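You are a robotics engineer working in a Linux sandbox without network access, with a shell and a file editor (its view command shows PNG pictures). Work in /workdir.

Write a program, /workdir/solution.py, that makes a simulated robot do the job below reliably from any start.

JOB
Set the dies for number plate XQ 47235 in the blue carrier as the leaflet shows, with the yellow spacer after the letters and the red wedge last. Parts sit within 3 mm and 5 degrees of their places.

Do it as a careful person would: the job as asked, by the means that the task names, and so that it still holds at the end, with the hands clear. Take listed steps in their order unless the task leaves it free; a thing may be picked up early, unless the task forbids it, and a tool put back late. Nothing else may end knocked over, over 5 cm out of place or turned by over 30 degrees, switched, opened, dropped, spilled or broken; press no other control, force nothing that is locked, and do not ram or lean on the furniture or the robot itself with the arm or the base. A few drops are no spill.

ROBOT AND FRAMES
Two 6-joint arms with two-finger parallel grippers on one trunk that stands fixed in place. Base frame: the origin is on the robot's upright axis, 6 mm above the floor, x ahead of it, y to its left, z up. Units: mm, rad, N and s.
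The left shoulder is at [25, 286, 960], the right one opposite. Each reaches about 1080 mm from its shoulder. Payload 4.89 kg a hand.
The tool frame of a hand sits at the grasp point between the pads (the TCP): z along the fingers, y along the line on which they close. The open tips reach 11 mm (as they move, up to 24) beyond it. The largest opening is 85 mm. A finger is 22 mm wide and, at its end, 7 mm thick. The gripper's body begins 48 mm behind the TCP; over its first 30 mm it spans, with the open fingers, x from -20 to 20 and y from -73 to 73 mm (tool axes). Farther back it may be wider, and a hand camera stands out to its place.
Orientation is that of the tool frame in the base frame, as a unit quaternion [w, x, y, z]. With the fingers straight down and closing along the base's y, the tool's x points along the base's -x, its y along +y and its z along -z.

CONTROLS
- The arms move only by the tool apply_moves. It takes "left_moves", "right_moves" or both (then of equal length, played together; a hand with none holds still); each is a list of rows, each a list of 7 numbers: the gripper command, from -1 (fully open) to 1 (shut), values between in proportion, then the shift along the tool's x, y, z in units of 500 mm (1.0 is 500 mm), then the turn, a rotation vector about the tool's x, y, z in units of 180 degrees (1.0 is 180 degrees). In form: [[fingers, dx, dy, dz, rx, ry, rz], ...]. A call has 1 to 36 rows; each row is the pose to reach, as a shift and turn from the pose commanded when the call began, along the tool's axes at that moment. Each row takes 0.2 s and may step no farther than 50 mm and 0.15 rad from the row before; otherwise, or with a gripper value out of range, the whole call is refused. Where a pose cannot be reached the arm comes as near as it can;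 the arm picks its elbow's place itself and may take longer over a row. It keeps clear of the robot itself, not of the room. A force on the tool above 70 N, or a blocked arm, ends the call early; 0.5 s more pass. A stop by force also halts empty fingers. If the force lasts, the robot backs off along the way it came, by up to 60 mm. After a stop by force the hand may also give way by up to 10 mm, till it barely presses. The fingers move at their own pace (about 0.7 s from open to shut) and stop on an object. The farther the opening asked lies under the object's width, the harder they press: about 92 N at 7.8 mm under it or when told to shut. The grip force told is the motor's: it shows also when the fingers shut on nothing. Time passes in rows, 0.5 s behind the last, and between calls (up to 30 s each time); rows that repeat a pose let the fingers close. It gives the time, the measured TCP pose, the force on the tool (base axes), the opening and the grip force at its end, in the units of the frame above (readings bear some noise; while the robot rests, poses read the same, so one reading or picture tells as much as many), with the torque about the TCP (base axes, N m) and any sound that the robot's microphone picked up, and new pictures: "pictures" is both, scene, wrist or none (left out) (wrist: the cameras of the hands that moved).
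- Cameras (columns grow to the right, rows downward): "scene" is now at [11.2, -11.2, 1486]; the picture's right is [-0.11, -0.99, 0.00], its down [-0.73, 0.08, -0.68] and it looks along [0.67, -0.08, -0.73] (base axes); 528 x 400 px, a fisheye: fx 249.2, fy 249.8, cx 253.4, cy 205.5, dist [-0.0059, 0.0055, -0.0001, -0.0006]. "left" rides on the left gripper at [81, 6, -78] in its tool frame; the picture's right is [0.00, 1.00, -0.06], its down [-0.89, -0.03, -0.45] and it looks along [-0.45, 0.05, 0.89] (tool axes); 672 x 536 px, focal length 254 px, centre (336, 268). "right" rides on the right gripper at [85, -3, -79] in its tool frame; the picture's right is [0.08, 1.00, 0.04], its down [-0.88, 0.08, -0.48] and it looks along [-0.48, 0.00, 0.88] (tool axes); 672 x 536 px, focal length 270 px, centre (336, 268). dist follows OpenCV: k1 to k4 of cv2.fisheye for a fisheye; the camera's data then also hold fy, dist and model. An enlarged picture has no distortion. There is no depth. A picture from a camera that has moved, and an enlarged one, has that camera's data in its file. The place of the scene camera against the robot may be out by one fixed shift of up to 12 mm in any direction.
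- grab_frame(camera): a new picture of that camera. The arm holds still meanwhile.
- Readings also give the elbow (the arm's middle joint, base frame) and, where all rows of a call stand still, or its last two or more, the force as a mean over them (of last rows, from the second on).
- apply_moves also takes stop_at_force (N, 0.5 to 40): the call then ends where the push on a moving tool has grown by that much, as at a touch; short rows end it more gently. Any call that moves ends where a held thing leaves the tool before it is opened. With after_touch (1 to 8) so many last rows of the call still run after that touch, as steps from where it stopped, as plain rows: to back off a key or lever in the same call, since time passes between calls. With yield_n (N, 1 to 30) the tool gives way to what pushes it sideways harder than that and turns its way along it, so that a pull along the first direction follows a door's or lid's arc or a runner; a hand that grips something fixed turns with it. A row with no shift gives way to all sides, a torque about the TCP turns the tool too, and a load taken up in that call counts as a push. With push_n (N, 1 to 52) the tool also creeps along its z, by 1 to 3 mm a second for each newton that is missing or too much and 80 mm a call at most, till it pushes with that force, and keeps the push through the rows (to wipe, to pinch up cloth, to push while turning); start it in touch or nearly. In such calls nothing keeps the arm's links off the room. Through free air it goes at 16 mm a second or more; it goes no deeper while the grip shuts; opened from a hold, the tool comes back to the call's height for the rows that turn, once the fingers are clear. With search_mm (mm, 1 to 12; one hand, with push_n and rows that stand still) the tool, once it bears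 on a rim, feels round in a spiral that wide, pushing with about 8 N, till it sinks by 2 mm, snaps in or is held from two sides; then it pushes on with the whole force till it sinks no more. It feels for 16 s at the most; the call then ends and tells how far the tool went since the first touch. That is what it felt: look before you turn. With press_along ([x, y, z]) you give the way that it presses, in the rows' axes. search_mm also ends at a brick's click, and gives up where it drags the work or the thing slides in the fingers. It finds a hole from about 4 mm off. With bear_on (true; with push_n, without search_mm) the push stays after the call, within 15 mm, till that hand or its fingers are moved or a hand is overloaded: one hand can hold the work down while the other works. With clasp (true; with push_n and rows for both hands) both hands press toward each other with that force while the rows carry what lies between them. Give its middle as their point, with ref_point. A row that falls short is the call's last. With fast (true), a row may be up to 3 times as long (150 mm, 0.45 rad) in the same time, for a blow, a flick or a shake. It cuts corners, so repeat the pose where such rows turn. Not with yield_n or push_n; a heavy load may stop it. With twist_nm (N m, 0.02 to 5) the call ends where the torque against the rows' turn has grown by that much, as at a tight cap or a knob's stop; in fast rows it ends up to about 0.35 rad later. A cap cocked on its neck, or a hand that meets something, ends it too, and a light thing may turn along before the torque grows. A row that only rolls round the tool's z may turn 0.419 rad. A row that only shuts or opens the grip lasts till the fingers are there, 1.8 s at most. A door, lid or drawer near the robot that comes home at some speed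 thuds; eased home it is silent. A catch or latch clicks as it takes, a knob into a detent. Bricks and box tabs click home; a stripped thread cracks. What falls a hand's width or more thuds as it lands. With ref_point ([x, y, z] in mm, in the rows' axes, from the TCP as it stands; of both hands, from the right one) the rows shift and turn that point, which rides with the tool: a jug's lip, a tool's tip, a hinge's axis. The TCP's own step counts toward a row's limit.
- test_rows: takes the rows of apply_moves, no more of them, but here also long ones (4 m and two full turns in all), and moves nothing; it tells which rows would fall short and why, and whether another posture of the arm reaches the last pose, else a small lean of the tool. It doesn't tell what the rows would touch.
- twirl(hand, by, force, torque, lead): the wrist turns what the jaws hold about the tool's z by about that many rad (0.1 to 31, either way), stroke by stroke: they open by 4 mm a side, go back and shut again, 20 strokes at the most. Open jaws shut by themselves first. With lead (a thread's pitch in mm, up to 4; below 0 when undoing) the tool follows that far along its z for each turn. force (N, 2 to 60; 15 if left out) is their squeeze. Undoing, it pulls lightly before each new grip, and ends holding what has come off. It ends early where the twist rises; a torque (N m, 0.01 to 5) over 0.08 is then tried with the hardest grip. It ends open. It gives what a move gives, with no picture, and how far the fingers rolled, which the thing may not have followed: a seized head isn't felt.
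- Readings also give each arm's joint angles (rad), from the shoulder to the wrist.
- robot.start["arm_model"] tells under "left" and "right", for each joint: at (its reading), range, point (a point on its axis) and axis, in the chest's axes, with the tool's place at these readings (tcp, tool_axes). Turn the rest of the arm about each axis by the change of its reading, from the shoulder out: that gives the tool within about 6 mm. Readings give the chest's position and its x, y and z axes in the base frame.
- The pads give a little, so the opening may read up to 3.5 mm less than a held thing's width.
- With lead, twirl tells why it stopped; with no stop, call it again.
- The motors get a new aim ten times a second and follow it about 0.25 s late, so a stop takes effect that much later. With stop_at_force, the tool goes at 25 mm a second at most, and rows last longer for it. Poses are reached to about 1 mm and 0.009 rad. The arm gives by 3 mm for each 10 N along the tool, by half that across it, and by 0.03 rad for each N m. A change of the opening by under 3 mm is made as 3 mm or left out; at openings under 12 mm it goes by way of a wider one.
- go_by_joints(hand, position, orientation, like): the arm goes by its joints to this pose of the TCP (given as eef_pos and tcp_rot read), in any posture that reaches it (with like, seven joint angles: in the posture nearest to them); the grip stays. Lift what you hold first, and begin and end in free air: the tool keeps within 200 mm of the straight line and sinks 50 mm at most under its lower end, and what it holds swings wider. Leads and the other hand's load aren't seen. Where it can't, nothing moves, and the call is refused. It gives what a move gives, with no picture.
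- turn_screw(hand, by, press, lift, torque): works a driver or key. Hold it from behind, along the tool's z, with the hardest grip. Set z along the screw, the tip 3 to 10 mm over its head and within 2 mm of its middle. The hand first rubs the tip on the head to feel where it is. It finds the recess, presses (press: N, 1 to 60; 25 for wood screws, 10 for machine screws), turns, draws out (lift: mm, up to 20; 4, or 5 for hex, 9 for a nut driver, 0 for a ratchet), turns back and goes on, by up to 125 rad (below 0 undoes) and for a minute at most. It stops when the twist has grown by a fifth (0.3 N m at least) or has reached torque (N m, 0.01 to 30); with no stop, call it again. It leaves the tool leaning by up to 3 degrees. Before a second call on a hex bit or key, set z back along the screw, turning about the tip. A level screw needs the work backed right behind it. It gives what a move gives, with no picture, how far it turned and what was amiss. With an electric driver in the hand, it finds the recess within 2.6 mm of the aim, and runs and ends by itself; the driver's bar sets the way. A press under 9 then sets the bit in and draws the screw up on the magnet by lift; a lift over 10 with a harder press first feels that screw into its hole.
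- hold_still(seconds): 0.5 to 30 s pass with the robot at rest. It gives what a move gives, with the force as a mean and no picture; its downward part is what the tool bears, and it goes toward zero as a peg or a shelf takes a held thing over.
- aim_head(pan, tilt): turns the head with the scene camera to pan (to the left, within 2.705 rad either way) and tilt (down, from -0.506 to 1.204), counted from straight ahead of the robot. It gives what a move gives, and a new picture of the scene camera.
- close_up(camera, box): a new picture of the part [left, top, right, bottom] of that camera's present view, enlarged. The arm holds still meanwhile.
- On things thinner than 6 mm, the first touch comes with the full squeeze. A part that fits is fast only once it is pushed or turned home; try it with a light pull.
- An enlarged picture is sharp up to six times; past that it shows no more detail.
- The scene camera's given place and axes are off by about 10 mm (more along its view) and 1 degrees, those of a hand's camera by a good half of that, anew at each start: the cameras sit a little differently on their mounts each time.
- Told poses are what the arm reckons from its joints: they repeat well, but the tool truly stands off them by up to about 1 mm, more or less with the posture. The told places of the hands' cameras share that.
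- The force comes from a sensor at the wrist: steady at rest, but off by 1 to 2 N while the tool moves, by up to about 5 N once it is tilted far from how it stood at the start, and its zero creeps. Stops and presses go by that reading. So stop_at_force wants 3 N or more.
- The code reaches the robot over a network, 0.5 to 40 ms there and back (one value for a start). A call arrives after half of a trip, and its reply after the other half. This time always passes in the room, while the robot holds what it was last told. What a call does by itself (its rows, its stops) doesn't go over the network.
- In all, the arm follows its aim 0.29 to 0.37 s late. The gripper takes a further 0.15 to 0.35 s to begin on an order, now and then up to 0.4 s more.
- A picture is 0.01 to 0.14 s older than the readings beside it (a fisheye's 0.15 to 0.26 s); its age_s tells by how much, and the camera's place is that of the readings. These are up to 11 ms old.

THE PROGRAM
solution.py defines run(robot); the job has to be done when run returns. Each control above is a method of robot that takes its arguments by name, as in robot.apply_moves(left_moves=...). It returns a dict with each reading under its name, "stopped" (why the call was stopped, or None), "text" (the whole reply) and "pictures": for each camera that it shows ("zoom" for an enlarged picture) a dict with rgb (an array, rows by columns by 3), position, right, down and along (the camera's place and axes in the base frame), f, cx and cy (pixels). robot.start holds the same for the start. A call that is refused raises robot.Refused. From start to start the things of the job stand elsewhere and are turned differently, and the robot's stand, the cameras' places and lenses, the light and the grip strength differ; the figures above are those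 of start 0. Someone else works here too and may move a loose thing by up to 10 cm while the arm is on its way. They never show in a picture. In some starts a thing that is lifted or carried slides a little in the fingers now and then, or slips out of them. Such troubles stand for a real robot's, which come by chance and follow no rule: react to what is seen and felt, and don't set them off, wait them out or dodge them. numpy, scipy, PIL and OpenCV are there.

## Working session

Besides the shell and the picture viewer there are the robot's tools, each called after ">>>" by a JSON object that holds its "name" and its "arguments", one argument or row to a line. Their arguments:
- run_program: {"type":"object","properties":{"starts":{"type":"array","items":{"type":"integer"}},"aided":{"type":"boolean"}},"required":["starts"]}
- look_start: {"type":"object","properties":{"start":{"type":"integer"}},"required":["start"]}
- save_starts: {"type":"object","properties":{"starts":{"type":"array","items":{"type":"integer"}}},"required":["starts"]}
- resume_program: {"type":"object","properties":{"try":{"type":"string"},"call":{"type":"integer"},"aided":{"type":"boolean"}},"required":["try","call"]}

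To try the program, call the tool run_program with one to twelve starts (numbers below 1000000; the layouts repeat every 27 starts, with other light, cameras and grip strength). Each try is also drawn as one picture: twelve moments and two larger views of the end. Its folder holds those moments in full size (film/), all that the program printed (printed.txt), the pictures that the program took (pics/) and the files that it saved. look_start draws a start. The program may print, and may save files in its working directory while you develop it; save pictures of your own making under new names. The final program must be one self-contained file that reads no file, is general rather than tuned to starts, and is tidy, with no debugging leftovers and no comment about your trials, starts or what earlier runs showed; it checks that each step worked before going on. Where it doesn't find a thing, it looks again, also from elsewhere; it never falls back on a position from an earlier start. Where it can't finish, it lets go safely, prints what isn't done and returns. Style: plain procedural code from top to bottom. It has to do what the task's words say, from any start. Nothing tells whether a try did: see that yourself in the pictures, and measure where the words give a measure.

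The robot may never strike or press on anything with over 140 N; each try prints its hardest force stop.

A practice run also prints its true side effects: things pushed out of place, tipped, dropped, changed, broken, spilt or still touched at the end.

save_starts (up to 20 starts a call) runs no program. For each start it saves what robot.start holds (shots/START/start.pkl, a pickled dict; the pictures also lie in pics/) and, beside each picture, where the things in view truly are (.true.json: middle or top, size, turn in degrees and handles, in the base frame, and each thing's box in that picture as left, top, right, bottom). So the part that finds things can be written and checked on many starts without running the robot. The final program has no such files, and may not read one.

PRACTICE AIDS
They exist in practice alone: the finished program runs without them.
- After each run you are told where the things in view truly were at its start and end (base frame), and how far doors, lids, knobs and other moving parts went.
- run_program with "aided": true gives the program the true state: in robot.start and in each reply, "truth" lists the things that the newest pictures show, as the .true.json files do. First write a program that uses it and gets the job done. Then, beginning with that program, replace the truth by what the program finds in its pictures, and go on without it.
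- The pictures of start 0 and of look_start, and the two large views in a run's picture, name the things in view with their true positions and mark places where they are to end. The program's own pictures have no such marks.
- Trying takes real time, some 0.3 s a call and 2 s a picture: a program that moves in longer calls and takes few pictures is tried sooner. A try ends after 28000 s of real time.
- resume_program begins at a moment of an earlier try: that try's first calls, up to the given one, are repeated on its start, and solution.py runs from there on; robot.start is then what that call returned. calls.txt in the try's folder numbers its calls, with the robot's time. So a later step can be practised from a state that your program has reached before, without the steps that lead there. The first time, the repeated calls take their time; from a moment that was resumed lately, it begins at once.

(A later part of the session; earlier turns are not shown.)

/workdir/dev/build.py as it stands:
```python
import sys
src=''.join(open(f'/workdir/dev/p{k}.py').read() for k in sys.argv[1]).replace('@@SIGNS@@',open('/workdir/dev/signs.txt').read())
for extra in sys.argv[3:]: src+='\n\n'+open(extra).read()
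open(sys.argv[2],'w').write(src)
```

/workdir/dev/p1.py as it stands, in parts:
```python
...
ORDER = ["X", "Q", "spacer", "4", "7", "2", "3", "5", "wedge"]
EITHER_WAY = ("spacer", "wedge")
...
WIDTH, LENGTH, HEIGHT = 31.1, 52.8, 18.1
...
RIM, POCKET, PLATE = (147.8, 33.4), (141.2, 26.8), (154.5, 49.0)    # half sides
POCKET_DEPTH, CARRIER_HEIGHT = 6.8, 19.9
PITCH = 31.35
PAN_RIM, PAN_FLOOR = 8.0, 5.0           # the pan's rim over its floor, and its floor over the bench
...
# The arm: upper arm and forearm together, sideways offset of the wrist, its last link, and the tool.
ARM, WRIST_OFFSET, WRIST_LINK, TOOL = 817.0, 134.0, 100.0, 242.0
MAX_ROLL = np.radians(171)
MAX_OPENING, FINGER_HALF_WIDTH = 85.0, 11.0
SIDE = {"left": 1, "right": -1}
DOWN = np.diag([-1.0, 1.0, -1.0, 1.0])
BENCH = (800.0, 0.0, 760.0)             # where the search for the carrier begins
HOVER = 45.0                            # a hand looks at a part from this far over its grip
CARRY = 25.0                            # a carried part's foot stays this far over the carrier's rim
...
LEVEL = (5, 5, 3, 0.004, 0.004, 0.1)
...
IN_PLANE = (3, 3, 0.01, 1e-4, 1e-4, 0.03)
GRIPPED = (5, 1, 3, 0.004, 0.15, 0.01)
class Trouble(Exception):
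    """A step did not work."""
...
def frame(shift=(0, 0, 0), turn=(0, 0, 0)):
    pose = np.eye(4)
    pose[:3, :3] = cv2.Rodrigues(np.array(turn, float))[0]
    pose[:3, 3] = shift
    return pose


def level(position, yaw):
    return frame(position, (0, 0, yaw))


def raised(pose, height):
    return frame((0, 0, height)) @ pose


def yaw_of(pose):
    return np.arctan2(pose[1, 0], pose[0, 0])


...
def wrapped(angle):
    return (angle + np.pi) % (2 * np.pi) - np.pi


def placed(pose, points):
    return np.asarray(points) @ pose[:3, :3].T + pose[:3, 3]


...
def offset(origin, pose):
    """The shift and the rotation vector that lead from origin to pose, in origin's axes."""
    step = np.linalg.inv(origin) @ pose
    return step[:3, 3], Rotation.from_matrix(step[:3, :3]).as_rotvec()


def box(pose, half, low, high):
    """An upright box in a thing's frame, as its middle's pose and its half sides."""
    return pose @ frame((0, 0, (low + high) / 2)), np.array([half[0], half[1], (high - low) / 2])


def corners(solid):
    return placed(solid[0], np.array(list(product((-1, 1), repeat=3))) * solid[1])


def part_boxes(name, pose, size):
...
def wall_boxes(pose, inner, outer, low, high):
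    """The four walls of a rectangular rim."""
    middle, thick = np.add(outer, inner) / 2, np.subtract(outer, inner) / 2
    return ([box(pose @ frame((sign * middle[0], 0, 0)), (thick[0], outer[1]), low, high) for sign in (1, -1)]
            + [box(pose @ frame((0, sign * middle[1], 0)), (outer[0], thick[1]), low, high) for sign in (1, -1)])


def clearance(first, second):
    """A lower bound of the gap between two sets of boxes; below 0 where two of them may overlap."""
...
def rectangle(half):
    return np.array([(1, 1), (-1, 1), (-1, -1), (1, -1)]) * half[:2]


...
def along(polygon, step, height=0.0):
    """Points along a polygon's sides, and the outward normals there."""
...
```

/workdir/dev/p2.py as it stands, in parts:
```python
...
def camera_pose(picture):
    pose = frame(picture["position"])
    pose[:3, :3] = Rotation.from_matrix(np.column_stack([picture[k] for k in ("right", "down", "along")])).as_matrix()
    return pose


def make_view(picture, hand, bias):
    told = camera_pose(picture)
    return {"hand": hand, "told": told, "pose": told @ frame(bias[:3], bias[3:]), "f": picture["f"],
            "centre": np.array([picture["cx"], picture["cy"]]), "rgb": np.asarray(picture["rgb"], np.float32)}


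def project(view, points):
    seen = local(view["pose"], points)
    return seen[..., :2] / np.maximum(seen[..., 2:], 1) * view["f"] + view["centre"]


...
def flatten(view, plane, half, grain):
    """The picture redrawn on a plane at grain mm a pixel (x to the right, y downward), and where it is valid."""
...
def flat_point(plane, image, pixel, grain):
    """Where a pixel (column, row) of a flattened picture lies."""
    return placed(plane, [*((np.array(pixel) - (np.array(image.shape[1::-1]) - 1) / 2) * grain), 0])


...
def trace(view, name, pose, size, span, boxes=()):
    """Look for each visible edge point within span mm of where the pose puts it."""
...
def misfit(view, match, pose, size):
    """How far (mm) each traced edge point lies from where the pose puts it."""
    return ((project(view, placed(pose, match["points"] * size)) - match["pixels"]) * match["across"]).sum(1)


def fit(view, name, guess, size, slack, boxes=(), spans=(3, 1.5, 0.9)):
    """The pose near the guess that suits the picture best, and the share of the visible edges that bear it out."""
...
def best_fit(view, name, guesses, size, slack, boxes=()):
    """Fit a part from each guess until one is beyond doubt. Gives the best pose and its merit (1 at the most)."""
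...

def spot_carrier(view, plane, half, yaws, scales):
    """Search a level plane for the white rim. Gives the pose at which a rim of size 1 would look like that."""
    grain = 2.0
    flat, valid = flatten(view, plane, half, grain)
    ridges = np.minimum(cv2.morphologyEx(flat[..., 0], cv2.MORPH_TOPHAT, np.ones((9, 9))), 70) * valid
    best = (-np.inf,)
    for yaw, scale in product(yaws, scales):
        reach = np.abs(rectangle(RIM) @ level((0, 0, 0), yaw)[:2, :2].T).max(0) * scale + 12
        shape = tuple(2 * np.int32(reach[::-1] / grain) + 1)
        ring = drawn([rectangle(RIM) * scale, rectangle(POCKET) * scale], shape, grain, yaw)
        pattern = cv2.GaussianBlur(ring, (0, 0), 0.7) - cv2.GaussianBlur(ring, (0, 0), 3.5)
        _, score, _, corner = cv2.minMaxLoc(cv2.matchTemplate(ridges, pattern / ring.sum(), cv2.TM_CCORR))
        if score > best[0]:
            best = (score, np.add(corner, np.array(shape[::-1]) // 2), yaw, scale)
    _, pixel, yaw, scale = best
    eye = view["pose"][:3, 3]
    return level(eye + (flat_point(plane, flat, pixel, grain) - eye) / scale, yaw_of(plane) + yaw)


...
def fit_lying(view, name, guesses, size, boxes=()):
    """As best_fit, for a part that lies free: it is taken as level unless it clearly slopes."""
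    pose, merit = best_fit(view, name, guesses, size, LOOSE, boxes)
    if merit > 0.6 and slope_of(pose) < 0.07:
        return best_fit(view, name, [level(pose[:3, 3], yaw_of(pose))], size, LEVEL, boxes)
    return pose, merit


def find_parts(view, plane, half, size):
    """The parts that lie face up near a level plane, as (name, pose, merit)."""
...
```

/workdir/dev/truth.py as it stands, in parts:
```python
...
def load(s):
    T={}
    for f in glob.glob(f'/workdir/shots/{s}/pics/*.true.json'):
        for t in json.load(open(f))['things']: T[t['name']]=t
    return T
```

```bash
cd /workdir; cat > dev/p3.py <<'E'
# ---------------------------------------------------------------- the arms

def tool_pose(job, hand):
    w, x, y, z = job["reading"][hand + "_tcp_rot"]
    return frame(job["reading"][hand + "_eef_pos"], Rotation.from_quat((x, y, z, w)).as_rotvec())


def posture(job, hand, pose):
    """For a pose of the tool: the reach that the arm has to spare, the arm's heading and the wrist's roll."""
    fingers = pose[:3, 2]
    wrist = pose[:3, 3] - TOOL * fingers - job["shoulder"][hand]
    heading = np.arctan2(wrist[1], wrist[0]) + SIDE[hand] * np.arcsin(min(WRIST_OFFSET / np.hypot(*wrist[:2]), 1))
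    across = np.array([-np.sin(heading), np.cos(heading), 0])
    link = np.cross(fingers, across)
    link /= np.linalg.norm(link)
    stretch = np.linalg.norm(np.cross(wrist - WRIST_LINK * link, across))
    return ARM - stretch, heading, np.arctan2(np.cross(pose[:3, 0], link) @ fingers, -link @ pose[:3, 0])


def reachable(job, hand, pose):
    spare, _, roll = posture(job, hand, pose)
    return 12 < spare < 550 and abs(roll) < MAX_ROLL


def posed(attitude):
    """The tool's pose for x, y, z, yaw, and the fingers' lean along the two yawed axes."""
    x, y, z, yaw, forward, sideways = attitude
    return level((x, y, z), yaw) @ frame(turn=(sideways, -forward, 0)) @ DOWN


def attitude_of(job, hand, pose):
    """The inverse of posed, with the yaw on the turn that the wrist can take."""
    x, y, z, w = Rotation.from_matrix((pose @ DOWN)[:3, :3]).as_quat()
    _, heading, roll = posture(job, hand, pose)
    yaw = heading - roll + wrapped(2 * np.arctan2(z, w) - heading + roll)
    lean = offset(level(pose[:3, 3], yaw), pose @ DOWN)[1]
    return np.r_[pose[:3, 3], yaw, -lean[1], lean[0]]


def path(job, hand, start, end, step):
    """Poses from one attitude to another, drawn in towards the shoulder where the arm would be too short."""
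    way = end - start
    count = int(np.ceil(max(np.linalg.norm(way[:3]) / step, (abs(way[3]) + np.linalg.norm(way[4:])) / 0.14, 1)))
    middle = start + way / 2
    spare = posture(job, hand, posed(middle))[0]
    if count > 3 and spare < 8:
        inward = job["shoulder"][hand][:2] - middle[:2]
        middle[:2] += inward / np.linalg.norm(inward) * (25 - spare)
        return path(job, hand, start, middle, step) + path(job, hand, middle, end, step)
    return [posed(start + way * (k + 1) / count) for k in range(count)]


def play(job, hand, poses, **options):
    """One call of rows through the poses. Tells whether the tool got to the last."""
    fingers = float(np.clip(1 - 2 * job["opening"][hand] / MAX_OPENING, -1, 1))
    steps = [offset(job["aim"][hand], pose) for pose in poses]
    rows = [[fingers, *(shift / 500).tolist(), *(turn / np.pi).tolist()] for shift, turn in steps]
    job["reading"] = job["robot"].apply_moves(**{hand + "_moves": rows}, **options)
    shift, turn = offset(poses[-1], tool_pose(job, hand))
    arrived = not job["reading"]["stopped"] and np.linalg.norm(shift) < 4 and np.linalg.norm(turn) < 0.04
    # Rows count from the commanded pose. It is not told, so it is tracked and drawn towards the measured one.
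    trust = 0.3 if arrived else 1.0
    job["aim"][hand] = poses[-1] @ frame(trust * shift, trust * turn)
    return arrived


def move(job, hand, goal, step=45.0):
    """Drive the tool to the goal through free air."""
    poses = path(job, hand, attitude_of(job, hand, job["aim"][hand]), attitude_of(job, hand, goal), step) + [goal]
    for first in range(0, len(poses), 20):
        if not play(job, hand, poses[first:first + 20]):
            raise Trouble(f"the {hand} hand did not get through: {job['reading']['stopped'] or 'out of reach'}")


def feel(job, hand, goal, force, step=2.5):
    """Drive the tool slowly to the goal, stopping at a touch. Gives the way that is left."""
    poses = path(job, hand, attitude_of(job, hand, job["aim"][hand]), attitude_of(job, hand, goal), step)
    all(play(job, hand, poses[first:first + 30], stop_at_force=force) for first in range(0, len(poses), 30))
    return np.linalg.norm(goal[:3, 3] - job["aim"][hand][:3, 3])


def set_fingers(job, hand, opening):
    job["opening"][hand] = opening
    play(job, hand, [job["aim"][hand]] * 6)


def finger_reach(opening):
    """How far the finger tips reach beyond the TCP; they swing on links."""
    return np.sqrt(57 ** 2 - (opening / 2 - 6) ** 2) - 32.7


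def hand_boxes(pose, opening):
    """The fingers, the gripper's body and, last, the camera."""
    tip, inner = finger_reach(opening), opening / 2
    boxes = []
    for half_width, thickness, low, high in ((FINGER_HALF_WIDTH, 7, 8, 0), (FINGER_HALF_WIDTH, 11, 18, 8),
                                             (13.5, 17, 30, 18), (20, 32, 80, 30)):
        boxes += [box(pose @ frame((0, side * (inner + thickness / 2), 0)), (half_width, thickness / 2),
                      tip - low, tip - high) for side in (1, -1)]
    return boxes + [box(pose, (20, 45), -78, -48), box(pose, (40, 45), -280, -78),
                    box(pose @ frame((80, 0, 0)), (35, 35), -125, -60)]


def rise(job, hand, height):
    """Go straight up till the TCP is at least this high."""
    if job["aim"][hand][2, 3] < height - 3:
        goal = raised(job["aim"][hand], height - job["aim"][hand][2, 3])
        inward = job["shoulder"][hand][:2] - goal[:2, 3]
        goal[:2, 3] += inward / np.linalg.norm(inward) * max(12 - posture(job, hand, goal)[0], 0)
        move(job, hand, goal)


def park(job, hand):
    goal = posed((*(job["shoulder"][hand] + (450, 0, 90)), 0, 0, 0))
    if np.linalg.norm(goal[:3, 3] - job["aim"][hand][:3, 3]) > 10:
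        rise(job, hand, job["carrier"][2, 3] + 70)
        move(job, hand, goal)


def take_turn(job, hand):
    """Clear the bench of the other hand, and bring this one above everything that lies there."""
    park(job, "right" if hand == "left" else "left")
    rise(job, hand, job["carrier"][2, 3] + 55)


# ---------------------------------------------------------------- looking

def look(job, hand, points):
    """An enlarged picture by the hand's camera that takes in these points, with what the hand hides of it."""
    first = job["robot"].start["pictures"][hand]
    whole = make_view(first, hand, np.zeros(6))
    whole["pose"] = tool_pose(job, hand) @ job["mount"][hand] @ frame(*np.split(job["bias"][hand], 2))
    limits = np.array(first["rgb"].shape[1::-1])
    pixels = np.clip(project(whole, points), 0, limits)
    sides = limits * max((np.ptp(pixels, axis=0) / limits).max(), 1 / 6)
    corner = np.clip((pixels.min(0) + pixels.max(0) - sides) / 2, 0, limits - sides)
    reply = job["robot"].close_up(camera=hand, box=[int(v) for v in (*corner, *(corner + sides))])
    view = make_view(reply["pictures"]["zoom"], hand, job["bias"][hand])
    view["hand boxes"] = hand_boxes(tool_pose(job, hand), job["reading"][hand + "_gripper_width"])[:-1]
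    return view


def viewpoint(job, hand, target, distance, yaw, lean):
    """A pose from which the camera sees the target past the fingers. The hand leans out as far as it has to."""
    outward = (target - job["shoulder"][hand])[:2]
    sight = job["mount"][hand][:3, 3] + distance * np.array([-np.sin(0.17), 0, np.cos(0.17)])
    for extra in np.arange(0, 0.9, 0.08):
        forward, sideways = lean + extra * outward / np.linalg.norm(outward)
        pose = frame(target, (sideways, -forward, 0)) @ level((0, 0, 0), yaw) @ DOWN @ frame(-sight)
        if reachable(job, hand, pose) and clearance(hand_boxes(pose, MAX_OPENING), [backdrop(job)]) > 10:
            return pose
    raise Trouble(f"the {hand} hand cannot look at {np.round(target)}")


def look_at(job, hand, plane, half, distance, yaw=0.0, lean=(0.0, 0.0)):
    """Bring the camera over a rectangle of a level plane and take its picture."""
    take_turn(job, hand)
    move(job, hand, viewpoint(job, hand, plane[:3, 3], distance, yaw_of(plane) + np.pi / 2 + yaw, np.array(lean)))
    return look(job, hand, corners(box(plane, half, 0, 0)))


def nearer_hand(pose):
    return "left" if pose[1, 3] > 0 else "right"


def backdrop(job):
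    """The space behind the pan, where the leaflet stands."""
    return box(job["pan"] @ frame((0, job["pan half"][1] + 245, 0)), (600, 200), 0, 300)


def obstacles(job, without=None):
    """Boxes for all that is known to lie on the bench."""
    size, carrier, half = job["size"], job["carrier"], job["pan half"]
    boxes = [backdrop(job), box(job["pan"], (900, 400), -50, -PAN_FLOOR), box(job["pan"], half, -PAN_FLOOR, 0),
             *wall_boxes(job["pan"], half - 7, half, 0, PAN_RIM),
             box(carrier, np.multiply(PLATE, size), -CARRIER_HEIGHT * size, -POCKET_DEPTH * size),
             *wall_boxes(carrier, np.multiply(POCKET, size), np.multiply(RIM, size), -POCKET_DEPTH * size, 0)]
    return boxes + boxes_of_parts(job, without)


def boxes_of_parts(job, without=None):
    return [solid for name, pose in job["parts"].items() if name != without
            for solid in part_boxes(name, pose, job["size"])]


# ---------------------------------------------------------------- finding the carrier, the pan and the parts

def see_carrier(job, view, guess, reach, turn):
    """Find the rim within reach mm and turn rad of the guess. Gives its pose, or None."""
    size, boxes = job["size"], view["hand boxes"]
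    spotted = spot_carrier(view, guess, np.add((175, 70), reach) + (0, 150 * np.sin(turn)),
                           np.arange(-turn, turn + 0.01, 0.03), size * np.arange(0.9, 1.11, 0.025), size)
    pose, share = fit(view, "carrier", spotted, size, (5, 5, 10, 0.02, 0.02, 0.1), boxes, (5, 3, 1.5))
    return pose if share > 0.5 else None


def search_carrier(job):
    """Look for the carrier from above, wherever it may stand."""
    for aside in (0, 200, -200, 100, -100):
        plane = job["carrier"] @ frame((aside, 0, 0))
        hand = "left" if aside <= 0 else "right"
        pose = see_carrier(job, look_at(job, hand, plane, (380, 220), 400), plane, (220, 110), 0.6)
        if pose is not None:
            job["carrier"] = level(pose[:3, 3], yaw_of(pose))
            return
    raise Trouble("the carrier is not to be seen")


def true_camera(job, hand):
    """Solve for the error of a camera's given place, the carrier's pose and its size, from views all around."""
    sights = []
    for yaw, lean in ((0, (0, 0)), (1.4, (0, -0.3)), (0, (0.45, 0)), (-1.4, (0, 0.3)), (-0.3, (0.1, 0))):
        view = look_at(job, hand, job["carrier"], (180, 70), 250, yaw, lean)
        pose = see_carrier(job, view, job["carrier"], 30, 0.09)
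        if pose is not None:
            sights.append((view, trace(view, "carrier", pose, job["size"], 1.5, view["hand boxes"])))
    if len(sights) < 4:
        return False

    def residuals(values):
        carrier, bias = level(values[:3], values[3]), frame(values[5:8], values[8:])
        return np.concatenate([misfit({**view, "pose": view["told"] @ bias}, match, carrier, values[4])
                               for view, match in sights] + [values[5:8] / 10, values[8:] * 50])

    values = np.r_[job["carrier"][:3, 3], yaw_of(job["carrier"]), job["size"], job["bias"][hand]]
    for scale in (5, 0.4):
        values = least_squares(residuals, values, loss="soft_l1", f_scale=scale, x_scale="jac").x
    if np.quantile(np.abs(residuals(values)), 0.85) > 0.9:
        return False
    job["carrier"], job["size"], job["bias"][hand] = level(values[:3], values[3]), values[4], values[5:]
    return True


def measure_pan(job, views):
    """The pan is the grey patch round the carrier on the wooden bench."""
    grain, half = 2.0, (560, 240)
    plane = job["carrier"] @ frame((0, 30, PAN_RIM / 2 - CARRIER_HEIGHT * job["size"]))
    warmth, count = 0, 0
    for view in views:
        flat, valid = flatten(view, plane, half, grain)
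        valid &= flat.max(2) > 45
        warmth, count = warmth + valid * (flat[..., 0] - flat[..., 2]) / (flat.sum(2) + 30), count + valid
    warmth = warmth / np.maximum(count, 1)
    grey = np.uint8((count > 0) & (warmth < np.median(warmth[60:-60, 100:-100]) + 0.06))
    grey = cv2.morphologyEx(cv2.medianBlur(grey, 5), cv2.MORPH_OPEN, np.ones((15, 15)))
    labels = cv2.connectedComponents(grey)[1]
    patch = np.uint8(labels == np.bincount(labels[60:-60, 100:-100].ravel())[1:].argmax() + 1)
    cv2.fillPoly(patch, cv2.findContours(patch, cv2.RETR_EXTERNAL, cv2.CHAIN_APPROX_SIMPLE)[0], 1)
    patch = cv2.morphologyEx(patch, cv2.MORPH_OPEN, np.ones((45, 45)))
    middle, sides, angle = cv2.minAreaRect(cv2.findNonZero(patch))
    quarters = round(angle / 90)
    job["pan half"] = (np.roll(sides, quarters) + 1) * grain / 2
    job["pan"] = raised(level(flat_point(plane, patch, middle, grain),
                              yaw_of(plane) + np.radians(angle - 90 * quarters)), -PAN_RIM / 2)


def part_plane(job, position):
    """The level plane of the tops of the parts in the pan, at this position."""
    height = job["carrier"][2, 3] + (HEIGHT - CARRIER_HEIGHT) * job["size"]
    return level((*position[:2], height), yaw_of(job["carrier"]))


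def scan(job, position, half, distance, yaw=0.0):
    """Look at a patch of the bench and note the parts in it."""
    plane = part_plane(job, position)
    view = look_at(job, nearer_hand(plane), plane, np.add(half, 20), distance, yaw)
    for name, pose, _ in sorted(find_parts(view, plane, half, job["size"]), key=lambda result: result[2]):
        if name not in job["set"]:
            job["parts"][name] = pose
    return view


def survey(job):
    """True up both cameras, and find the carrier, the pan and the parts."""
    search_carrier(job)
    for hand in SIDE:
        for attempt in range(4):
            if true_camera(job, hand):
                break
            if attempt == 3:
                raise Trouble(f"the {hand} camera's views of the carrier do not agree")
            search_carrier(job)
    views = [scan(job, placed(job["carrier"], (u, 35, 0)), (150, 185), 380) for u in (405, 135, -135, -405)]
    measure_pan(job, views)


def search_part(job, name, near=None):
    """Look for a part where it was last, then all over the bench, from one side after another."""
    job["parts"].pop(name, None)
    patches = [(near, (130, 130), 300, yaw) for yaw in (0.0, 1.2, -1.2)] if near is not None else []
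    patches += [(placed(job["pan"], (u, v, 0)), (150, 130), 300, yaw)
                for yaw in (0.0, 0.8) for u in (-440, -220, 0, 220, 440) for v in (-90, 110)]
    for patch in patches:
        scan(job, *patch)
        if name in job["parts"]:
            return
    raise Trouble(f"{name} is not to be found")


E
cat > dev/p4.py <<'E'
# ---------------------------------------------------------------- choosing a grip

def slot(job, name):
    """Where a part belongs."""
    place = (ORDER.index(name) - 4) * PITCH, 0, HEIGHT - POCKET_DEPTH
    return job["carrier"] @ frame(np.multiply(place, job["size"]))


def carried(job, pose):
    """The pose of a part at the height at which it is carried."""
    return level((*pose[:2, 3], job["carrier"][2, 3] + CARRY + HEIGHT * job["size"]), yaw_of(pose))


def make_grip(job, hand, quarter, tilt, tip_height, margin):
    """A way to hold a part: by its ends for even quarters, with the finger tips this high over its foot."""
    width = (LENGTH, WIDTH)[quarter % 2] * job["size"]
    corner = FINGER_HALF_WIDTH * np.sin(tilt)
    tips = frame((corner, 0, tip_height + abs(corner) - HEIGHT * job["size"]), (0, -tilt, 0))
    return {"hand": hand, "width": width, "opening": width + 2 * margin,
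            "tool": level((0, 0, 0), quarter * np.pi / 2) @ tips @ DOWN @ frame((0, 0, -finger_reach(width)))}


def in_reach(job, grip, pose):
    return all(reachable(job, grip["hand"], part @ grip["tool"])
               for part in (pose, pose @ frame((0, 0, HOVER)), carried(job, pose)))


def room(grip, pose, boxes):
    return clearance(hand_boxes(pose @ grip["tool"], grip["opening"]), boxes)


def slot_for(job, name, grip):
    """The part's pose in its slot, if the hand can bring it there with this grip."""
    poses = [slot(job, name) @ level((0, 0, 0), turn) for turn in ((0, np.pi) if name in EITHER_WAY else (0,))]
    poses = [pose for pose in poses if in_reach(job, grip, pose)]
    return min(poses, key=lambda pose: abs(posture(job, grip["hand"], pose @ grip["tool"])[2]), default=None)


def choose_grip(job, pose, boxes, quarters, tilts, tip_heights, suits=lambda grip: True):
    """The grips that reach a part and have room there, the safest first."""
    grips = []
    for hand, quarter, tilt, tip_height, margin in product(SIDE, quarters, tilts, tip_heights, (6.5, 3.5)):
        grip = make_grip(job, hand, quarter, np.radians(tilt), tip_height, margin)
        if in_reach(job, grip, pose) and suits(grip) and (gap := room(grip, pose, boxes)) > 1.5:
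            spare = posture(job, hand, pose @ grip["tool"])[0]
            grip["cost"] = abs(tilt) / 8 + tip_height / 3 - margin / 2 - min(gap, 3) - min(spare, 100) / 100
            grips.append(grip)
    return sorted(grips, key=lambda grip: grip["cost"])


def direct_grips(job, name, pose, boxes):
    """Grips by the ends that leave the finger tips over the rim, and that also reach the slot."""
    return choose_grip(job, pose, boxes, (0, 2), (0, -8, 8, -15, 15, -22), (POCKET_DEPTH * job["size"] + 2,),
                       lambda grip: slot_for(job, name, grip) is not None)


def free_spots(job, name, boxes):
    """Spots on the pan with room all round, those on the way from the part to its slot first."""
    spots = []
    for u, v in product(*[np.arange(45 - half, half - 45, 15) for half in job["pan half"]]):
        spot = job["pan"] @ frame((u, v, HEIGHT * job["size"]))
        if clearance([box(spot, (36, 36), -HEIGHT * job["size"] + 3, 10)], boxes) > 2:
            spots.append(spot)
    ends = job["parts"][name][:2, 3], slot(job, name)[:2, 3]
    return sorted(spots, key=lambda spot: np.linalg.norm(spot[:2, 3] - ends, axis=1).sum() + spot[0, 3] / 2)


def plan(job, name):
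    """The next move of a part, as a grip and a free spot; no spot where it can go straight to its slot."""
    pose, boxes = job["parts"][name], obstacles(job, name)
    grips = direct_grips(job, name, pose, boxes)
    if grips:
        return grips[0], None
    grips = choose_grip(job, pose, boxes, range(4), (0, -10, -20, -30, -40, -50, 10), (4, 9, 13))
    spots = free_spots(job, name, boxes)
    for grip, spot, turn in product(grips[:12], spots, np.radians((0, 30, -30, 60, -60, 90, -90, 135, -135, 180))):
        rest = level(spot[:3, 3], yaw_of(pose) + turn)
        if in_reach(job, grip, rest) and room(grip, rest, boxes) > 2:
            onward = direct_grips(job, name, rest, boxes)
            if onward and all(in_reach(job, onward[0], rest @ frame((dx, dy, 0), (0, 0, dx / 100)))
                              for dx, dy in rectangle((6, 6))):
                return grip, rest
    raise Trouble(f"no grip takes {name} from where it lies")


E
cat > dev/p5.py <<'E'
# ---------------------------------------------------------------- moving a part

def examine(job, name, grip):
    """Hover over a part and measure it. Tells whether it lies as it was thought to."""
    hand, guess = grip["hand"], job["parts"][name]
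    take_turn(job, hand)
    job["opening"][hand] = grip["opening"]
    move(job, hand, guess @ frame((0, 0, HOVER)) @ grip["tool"])
    view = look(job, hand, corners(box(guess, (32, 42), 0, 0)))
    boxes = view["hand boxes"] + boxes_of_parts(job, name)
    guesses = [guess @ frame((x, y, 0)) for x, y in ((0, 0), (3, 0), (-3, 0), (0, 3), (0, -3))]
    pose, merit = fit_lying(view, name, guesses, job["size"], boxes)
    if merit < 0.85:
        search_part(job, name, guess[:3, 3])
        return False
    if name == "X":
        ways = [fit(view, name, pose @ level((0, 0, 0), turn), job["size"], LEVEL, boxes) for turn in (0, np.pi)]
        pose = max(ways, key=lambda result: result[1])[0]
    job["parts"][name] = pose
    shift, turn = offset(guess, pose)
    return np.linalg.norm(shift) < 6 and np.linalg.norm(turn) < 0.08


def holds(job, grip):
    return job["reading"][grip["hand"] + "_gripper_width"] > grip["width"] - 5


def let_go(job, grip):
    set_fingers(job, grip["hand"], grip["width"] + 8)
    job["held"] = None
    move(job, grip["hand"], raised(job["aim"][grip["hand"]], HOVER))


def pick(job, name, grip):
    """Lower the open fingers round a part, grip it and lift it."""
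    hand, pose = grip["hand"], job["parts"][name]
    move(job, hand, pose @ frame((0, 0, HOVER - 12)) @ grip["tool"])
    if feel(job, hand, pose @ grip["tool"], 10, 3) > 2.5:
        raise Trouble(f"the fingers met something on the way down to {name}")
    set_fingers(job, hand, grip["width"] - 10)
    job["held"] = grip
    if abs(job["reading"][hand + "_gripper_width"] - grip["width"]) > 3.5:
        raise Trouble(f"the fingers did not close on {name}")
    move(job, hand, pose @ frame((0, 0, 12)) @ grip["tool"], 6)
    move(job, hand, carried(job, pose) @ grip["tool"], 15)


def measure_held(job, name, grip, points):
    """Measure how the part sits in the fingers, in a picture that also takes in the points."""
    hand = grip["hand"]
    if not holds(job, grip):
        raise Trouble(f"{name} slipped out of the fingers")
    tool = tool_pose(job, hand)
    guess = tool @ np.linalg.inv(grip["tool"])
    view = look(job, hand, np.vstack([corners(box(guess, (28, 36), 0, 0)), points]))
    slides = sorted(product((0, 4, -4, 8, -8), (0, -4, 4, -8), (0, 0.2, -0.2)), key=np.linalg.norm)
    guesses = [guess @ frame((x, 0, z), (0, pitch, 0)) for x, z, pitch in slides]
    pose, merit = best_fit(view, name, guesses, job["size"], GRIPPED)
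    if merit < 0.8:
        raise Trouble(f"{name} is not to be seen between the fingers")
    grip["tool"] = np.linalg.inv(pose) @ tool
    return view, pose


def set_down(job, name, grip, rest):
    """Put the held part on a free spot."""
    hand = grip["hand"]
    move(job, hand, carried(job, rest) @ grip["tool"], 30)
    measure_held(job, name, grip, np.zeros((0, 3)))
    move(job, hand, carried(job, rest) @ grip["tool"])
    if feel(job, hand, raised(rest, -3) @ grip["tool"], 6) > 8:
        raise Trouble(f"{name} met something over its spot")
    job["parts"][name] = rest
    let_go(job, grip)


def lower_into_pocket(job, grip, entry):
    """Lower the held part to just over the floor, following the rim's chamfer. Tells whether it got in."""
    hand, goal = grip["hand"], raised(entry, 1.5) @ grip["tool"]
    for _ in range(4):
        feel(job, hand, goal, 12)
        height = job["aim"][hand][2, 3] - goal[2, 3]
        if height < 2 or height > POCKET_DEPTH + 1:
            break
        goal = raised(job["aim"][hand], -height)
    return height < 2 and holds(job, grip)


def insert(job, name, grip):
    """Bring the held part into its slot: down with a gap to its neighbour, then along the pocket up to it."""
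    hand, size = grip["hand"], job["size"]
    for _ in range(4):
        place = slot_for(job, name, grip)
        if place is None:
            break
        move(job, hand, carried(job, place) @ grip["tool"], 30)
        view, held = measure_held(job, name, grip, corners(box(place, (65, 45), -11, -11)))
        boxes = view["hand boxes"] + boxes_of_parts(job, name) + part_boxes(name, held, size)
        carrier, share = fit(view, "carrier", job["carrier"], size, IN_PLANE, boxes)
        if share < 0.6:
            locate_carrier(job, hand)
            continue
        place = carrier @ np.linalg.inv(job["carrier"]) @ place
        towards_wedge = carrier[:3, 0]
        entry = frame(towards_wedge * (-0.3 if name == "wedge" else 2.0)) @ place
        move(job, hand, carried(job, entry) @ grip["tool"])
        if lower_into_pocket(job, grip, entry):
            if name != "wedge":
                feel(job, hand, frame(-2.4 * towards_wedge) @ job["aim"][hand], 6, 1)
            feel(job, hand, raised(job["aim"][hand], -6), 10, 1)
            job["parts"][name] = place
            let_go(job, grip)
            return
        move(job, hand, carried(job, entry) @ grip["tool"], 10)
    raise Trouble(f"{name} does not go into its slot")


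def recover(job, name):
    """After a failed step: put down what is held, get clear, and find the part anew."""
    grip, near = job["held"], job["parts"].get(name)
    if grip is not None:
        hand = grip["hand"]
        near = job["aim"][hand] @ np.linalg.inv(grip["tool"])
        if holds(job, grip):
            job["parts"][name] = near
            rest = next((spot for spot in (level(spot[:3, 3], yaw_of(near)) for spot in
                                           free_spots(job, name, obstacles(job, name))) if in_reach(job, grip, spot)),
                        near)
            if near[2, 3] > carried(job, near)[2, 3] - 25:
                move(job, hand, carried(job, rest) @ grip["tool"], 30)
                near = rest
            feel(job, hand, raised(job["aim"][hand], -60), 6)
        let_go(job, grip)
    search_part(job, name, None if near is None else near[:3, 3])


# ---------------------------------------------------------------- checking the carrier

def locate_carrier(job, hand):
    """Measure where the carrier stands, and move what is set in it along. Gives the picture."""
    for yaw in (0.0, 0.5, -0.5):
        view = look_at(job, hand, job["carrier"], (175, 60), 270, yaw, (0.2, 0))
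        boxes = view["hand boxes"] + boxes_of_parts(job)
        pose, share = fit(view, "carrier", job["carrier"], job["size"], IN_PLANE, boxes)
        if share < 0.75:
            view = look_at(job, hand, job["carrier"], (300, 190), 380, yaw)
            pose = see_carrier(job, view, job["carrier"], 120, 0.6)
        if pose is not None:
            pose = level((*pose[:2, 3], job["carrier"][2, 3]), yaw_of(pose))
            for name in job["set"]:
                job["parts"][name] = pose @ np.linalg.inv(job["carrier"]) @ job["parts"][name]
            job["carrier"] = pose
        if share >= 0.75:
            return view
    raise Trouble("the carrier is not to be seen")


def seated(job, view, name):
    """Whether a picture from aslant shows the part down in its slot. Notes its pose if so."""
    place = slot(job, name)
    guesses = [place @ frame((x, 0, 0)) for x in (0, -2, 2)]
    pose, merit = best_fit(view, name, guesses, job["size"], IN_PLANE, boxes_of_parts(job, name))
    shift, turn = offset(place, pose)
    if merit < 0.8 or abs(shift[0]) > 2.7 or abs(shift[1]) > 1.3 or abs(turn[2]) > 0.05:
        return False
    job["parts"][name] = pose
    return True


def inspect(job, hand, names):
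    """Note which of these parts sit in their slots. One that does not is looked for."""
    view = locate_carrier(job, hand)
    job["set"] = [name for name in names if seated(job, view, name)]
    for name in names:
        if name not in job["set"]:
            search_part(job, name, slot(job, name)[:3, 3])


# ---------------------------------------------------------------- the job

def begin(robot):
    job = {"robot": robot, "reading": robot.start, "size": 1.0, "parts": {}, "set": [], "held": None,
           "carrier": level(BENCH, -np.pi / 2), "pan": level(BENCH, -np.pi / 2), "pan half": np.array([400.0, 250.0]),
           "aim": {}, "opening": {}, "mount": {}, "bias": {}, "shoulder": {}}
    for hand in SIDE:
        job["aim"][hand] = tool_pose(job, hand)
        job["opening"][hand] = MAX_OPENING
        job["mount"][hand] = np.linalg.inv(job["aim"][hand]) @ camera_pose(robot.start["pictures"][hand])
        job["bias"][hand] = np.zeros(6)
        job["shoulder"][hand] = np.add(robot.start["chest position"], (SHOULDER[0], SIDE[hand] * SHOULDER[1], 0))
    return job


def advance(job, name):
    """Take a part one step on: to a free spot, or into its slot."""
    if name not in job["parts"]:
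        search_part(job, name)
    grip, rest = plan(job, name)
    if not examine(job, name, grip):
        return
    pick(job, name, grip)
    if rest is not None:
        set_down(job, name, grip, rest)
    else:
        insert(job, name, grip)
        inspect(job, grip["hand"], job["set"] + [name])


def missing(job):
    return [name for name in ORDER if name not in job["set"]]


def run(robot):
    job = begin(robot)
    try:
        survey(job)
        for _ in range(60):
            if not missing(job):
                break
            name = missing(job)[0]
            try:
                advance(job, name)
            except (Trouble, robot.Refused) as trouble:
                print(f"Trying again: {trouble}.")
                recover(job, name)
    except (Trouble, robot.Refused) as trouble:
        print(f"Giving up: {trouble}.")
    for hand in SIDE:
        try:
            park(job, hand)
        except (Trouble, robot.Refused) as trouble:
            print(f"Not parked: {trouble}.")
    print(f"Not set: {', '.join(missing(job))}." if missing(job) else "All nine parts sit in their slots.")
E
python3 - <<'E'
p=open('/workdir/dev/p1.py').read()
p=p.replace('''ARM, WRIST_OFFSET, WRIST_LINK, TOOL = 817.0, 134.0, 100.0, 242.0
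''','''ARM, WRIST_OFFSET, WRIST_LINK, TOOL = 817.0, 134.0, 100.0, 242.0
SHOULDER = (60.0, 420.0)                # the left arm's upright axis, from the chest
''')
p=p.replace("* half[:2]","* np.asarray(half[:2])")
open('/workdir/dev/p1.py','w').write(p)
p=open('/workdir/dev/p2.py').read()
p=p.replace('''def spot_carrier(view, plane, half, yaws, scales):
    """Search a level plane for the white rim. Gives the pose at which a rim of size 1 would look like that."""''','''def spot_carrier(view, plane, half, yaws, scales, size):
    """Search a level plane for the white rim. Gives the pose at which a rim of this size would look like that."""''')
p=p.replace("grain) - eye) / scale, yaw_of","grain) - eye) * size / scale, yaw_of")
open('/workdir/dev/p2.py','w').write(p)
E
python3 dev/build.py 12345 dev/sol.py; python3 - <<'E'
import pickle,sys
sys.path.insert(0,'/workdir/dev')
s=pickle.load(open('/workdir/shots/0/start.pkl','rb'))
print(s.keys()); print(s['arm_model']['left']); print({k:v for k,v in s['pictures']['left'].items() if k!='rgb'})
from sol import *
class R: start=s
job=begin(R)
print(job['mount'],job['shoulder'])
for h in SIDE: print(posture(job,h,job['aim'][h]),attitude_of(job,h,job['aim'][h]))
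p=posed((713,-174,799,-1.663,0,0)); print(posture(job,'right',p))
rng=np.random.default_rng(0)
for k in range(5):
    a=np.r_[700,0,800,rng.uniform(-3,2),rng.uniform(-.6,.6,2)]; print(np.round(a,2),np.round(attitude_of(job,'left',posed(a)),2))
E
```

```text
dict_keys(['stopped', 'text', 'time', 'left_eef_pos', 'left_tcp_rot', 'left_force', 'left_moment', 'left_gripper_width', 'left_finger_force', 'left_joint angles', 'left_elbow', 'right_eef_pos', 'right_tcp_rot', 'right_force', 'right_moment', 'right_gripper_width', 'right_finger_force', 'right_joint angles', 'right_elbow', 'chest position', 'chest axes', 'head pan, tilt', 'pictures', 'arm_model'])
{'at': [0.25499, 0.10664, 0.0, 1.66941, 1.77657, 1.5708, 0.25482], 'range': [[-2.96706, 2.96706], [-1.65806, 1.95477], [0.0, 0.0], [0.03491, 2.86234], [-1.15192, 4.76475], [-2.96706, 2.96706], [-3.05433, 3.05433]], 'point': [[60.0, 420.0, 0.0], [25.2, 286.5, 0.0], [25.2, 286.5, 0.0], [102.0, 401.8, 422.6], [473.4, 305.0, 342.7], [441.3, 182.1, 342.7], [538.1, 156.9, 242.7]], 'axis': [[0.0, 0.0, -1.0], [0.2522, 0.9677, 0.0], [0.0, 0.0, 0.0], [0.2522, 0.9677, 0.0], [-0.2522, -0.9677, 0.0], [0.9677, -0.2522, 0.0004], [-0.0004, 0.0001, 1.0]], 'slides': [False, False, False, False, False, False, False], 'tcp': [538.2, 156.9, 100.7], 'tool_axes': [[-1.0, 0.0001, -0.0004], [0.0001, 1.0, -0.0001], [0.0004, -0.0001, -1.0]]}
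{'position': array([ 457.4,  164. , 1138.8]), 'right': array([0.003 , 0.9982, 0.0602]), 'down': array([ 0.8931, -0.0297,  0.4488]), 'along': array([ 0.4498,  0.0525, -0.8916]), 'f': 254.1, 'cx': 336.0, 'cy': 268.0, 'age_s': 0.042}
{'left': array([[-2.95926400e-03, -8.93129091e-01, -4.49790695e-01,
         8.09000000e+01],
       [ 9.98180532e-01, -2.97264226e-02,  5.24591845e-02,
         7.20000000e+00],
       [-6.02234921e-02, -4.48817074e-01,  8.91592039e-01,
        -7.81000000e+01],
       [ 0.00000000e+00,  0.00000000e+00,  0.00000000e+00,
         1.00000000e+00]]), 'right': array([[ 7.50814650e-02, -8.76026802e-01, -4.76382005e-01,
         8.50472595e+01],
       [ 9.96425296e-01,  8.44609031e-02,  1.72772297e-03,
        -2.62975274e+00],
       [ 3.87221228e-02, -4.74808801e-01,  8.79236714e-01,
        -7.91702473e+01],
       [ 0.00000000e+00,  0.00000000e+00,  0.00000000e+00,
         1.00000000e+00]])} {'left': array([ 60. , 420. , 960.2]), 'right': array([  60. , -420. ,  960.2])}
(np.float64(267.8656950154053), np.float64(-0.25507558248764167), np.float64(-0.2550755824876417)) [5.38300000e+02 1.56800000e+02 1.06070000e+03 5.55111512e-17
 1.22464680e-16 0.00000000e+00]
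(np.float64(280.9252437463881), np.float64(-0.0856004509992262), np.float64(-0.08760027799666543)) [ 5.68500000e+02 -3.29100000e+02  1.07710000e+03  1.99999933e-03
  1.99999733e-03 -1.99999733e-06]
(np.float64(226.63145632447595), np.float64(0.1670478948505524), np.float64(1.8300478948505523))
[ 7.0e+02  0.0e+00  8.0e+02  1.8e-01 -2.8e-01 -5.5e-01] [ 7.0e+02  0.0e+00  8.0e+02  1.8e-01 -2.8e-01 -5.5e-01]
[ 7.00e+02  0.00e+00  8.00e+02 -2.92e+00  3.80e-01  5.00e-01] [ 7.00e+02  0.00e+00  8.00e+02 -2.92e+00  3.80e-01  5.00e-01]
[7.0e+02 0.0e+00 8.0e+02 3.0e-02 2.8e-01 5.0e-02] [7.0e+02 0.0e+00 8.0e+02 3.0e-02 2.8e-01 5.0e-02]
[ 7.00e+02  0.00e+00  8.00e+02  1.68e+00  3.80e-01 -6.00e-01] [ 7.00e+02  0.00e+00  8.00e+02  1.68e+00  3.80e-01 -6.00e-01]
[ 7.00e+02  0.00e+00  8.00e+02  1.29e+00 -5.60e-01  2.80e-01] [ 7.00e+02  0.00e+00  8.00e+02  1.29e+00 -5.60e-01  2.80e-01]
```

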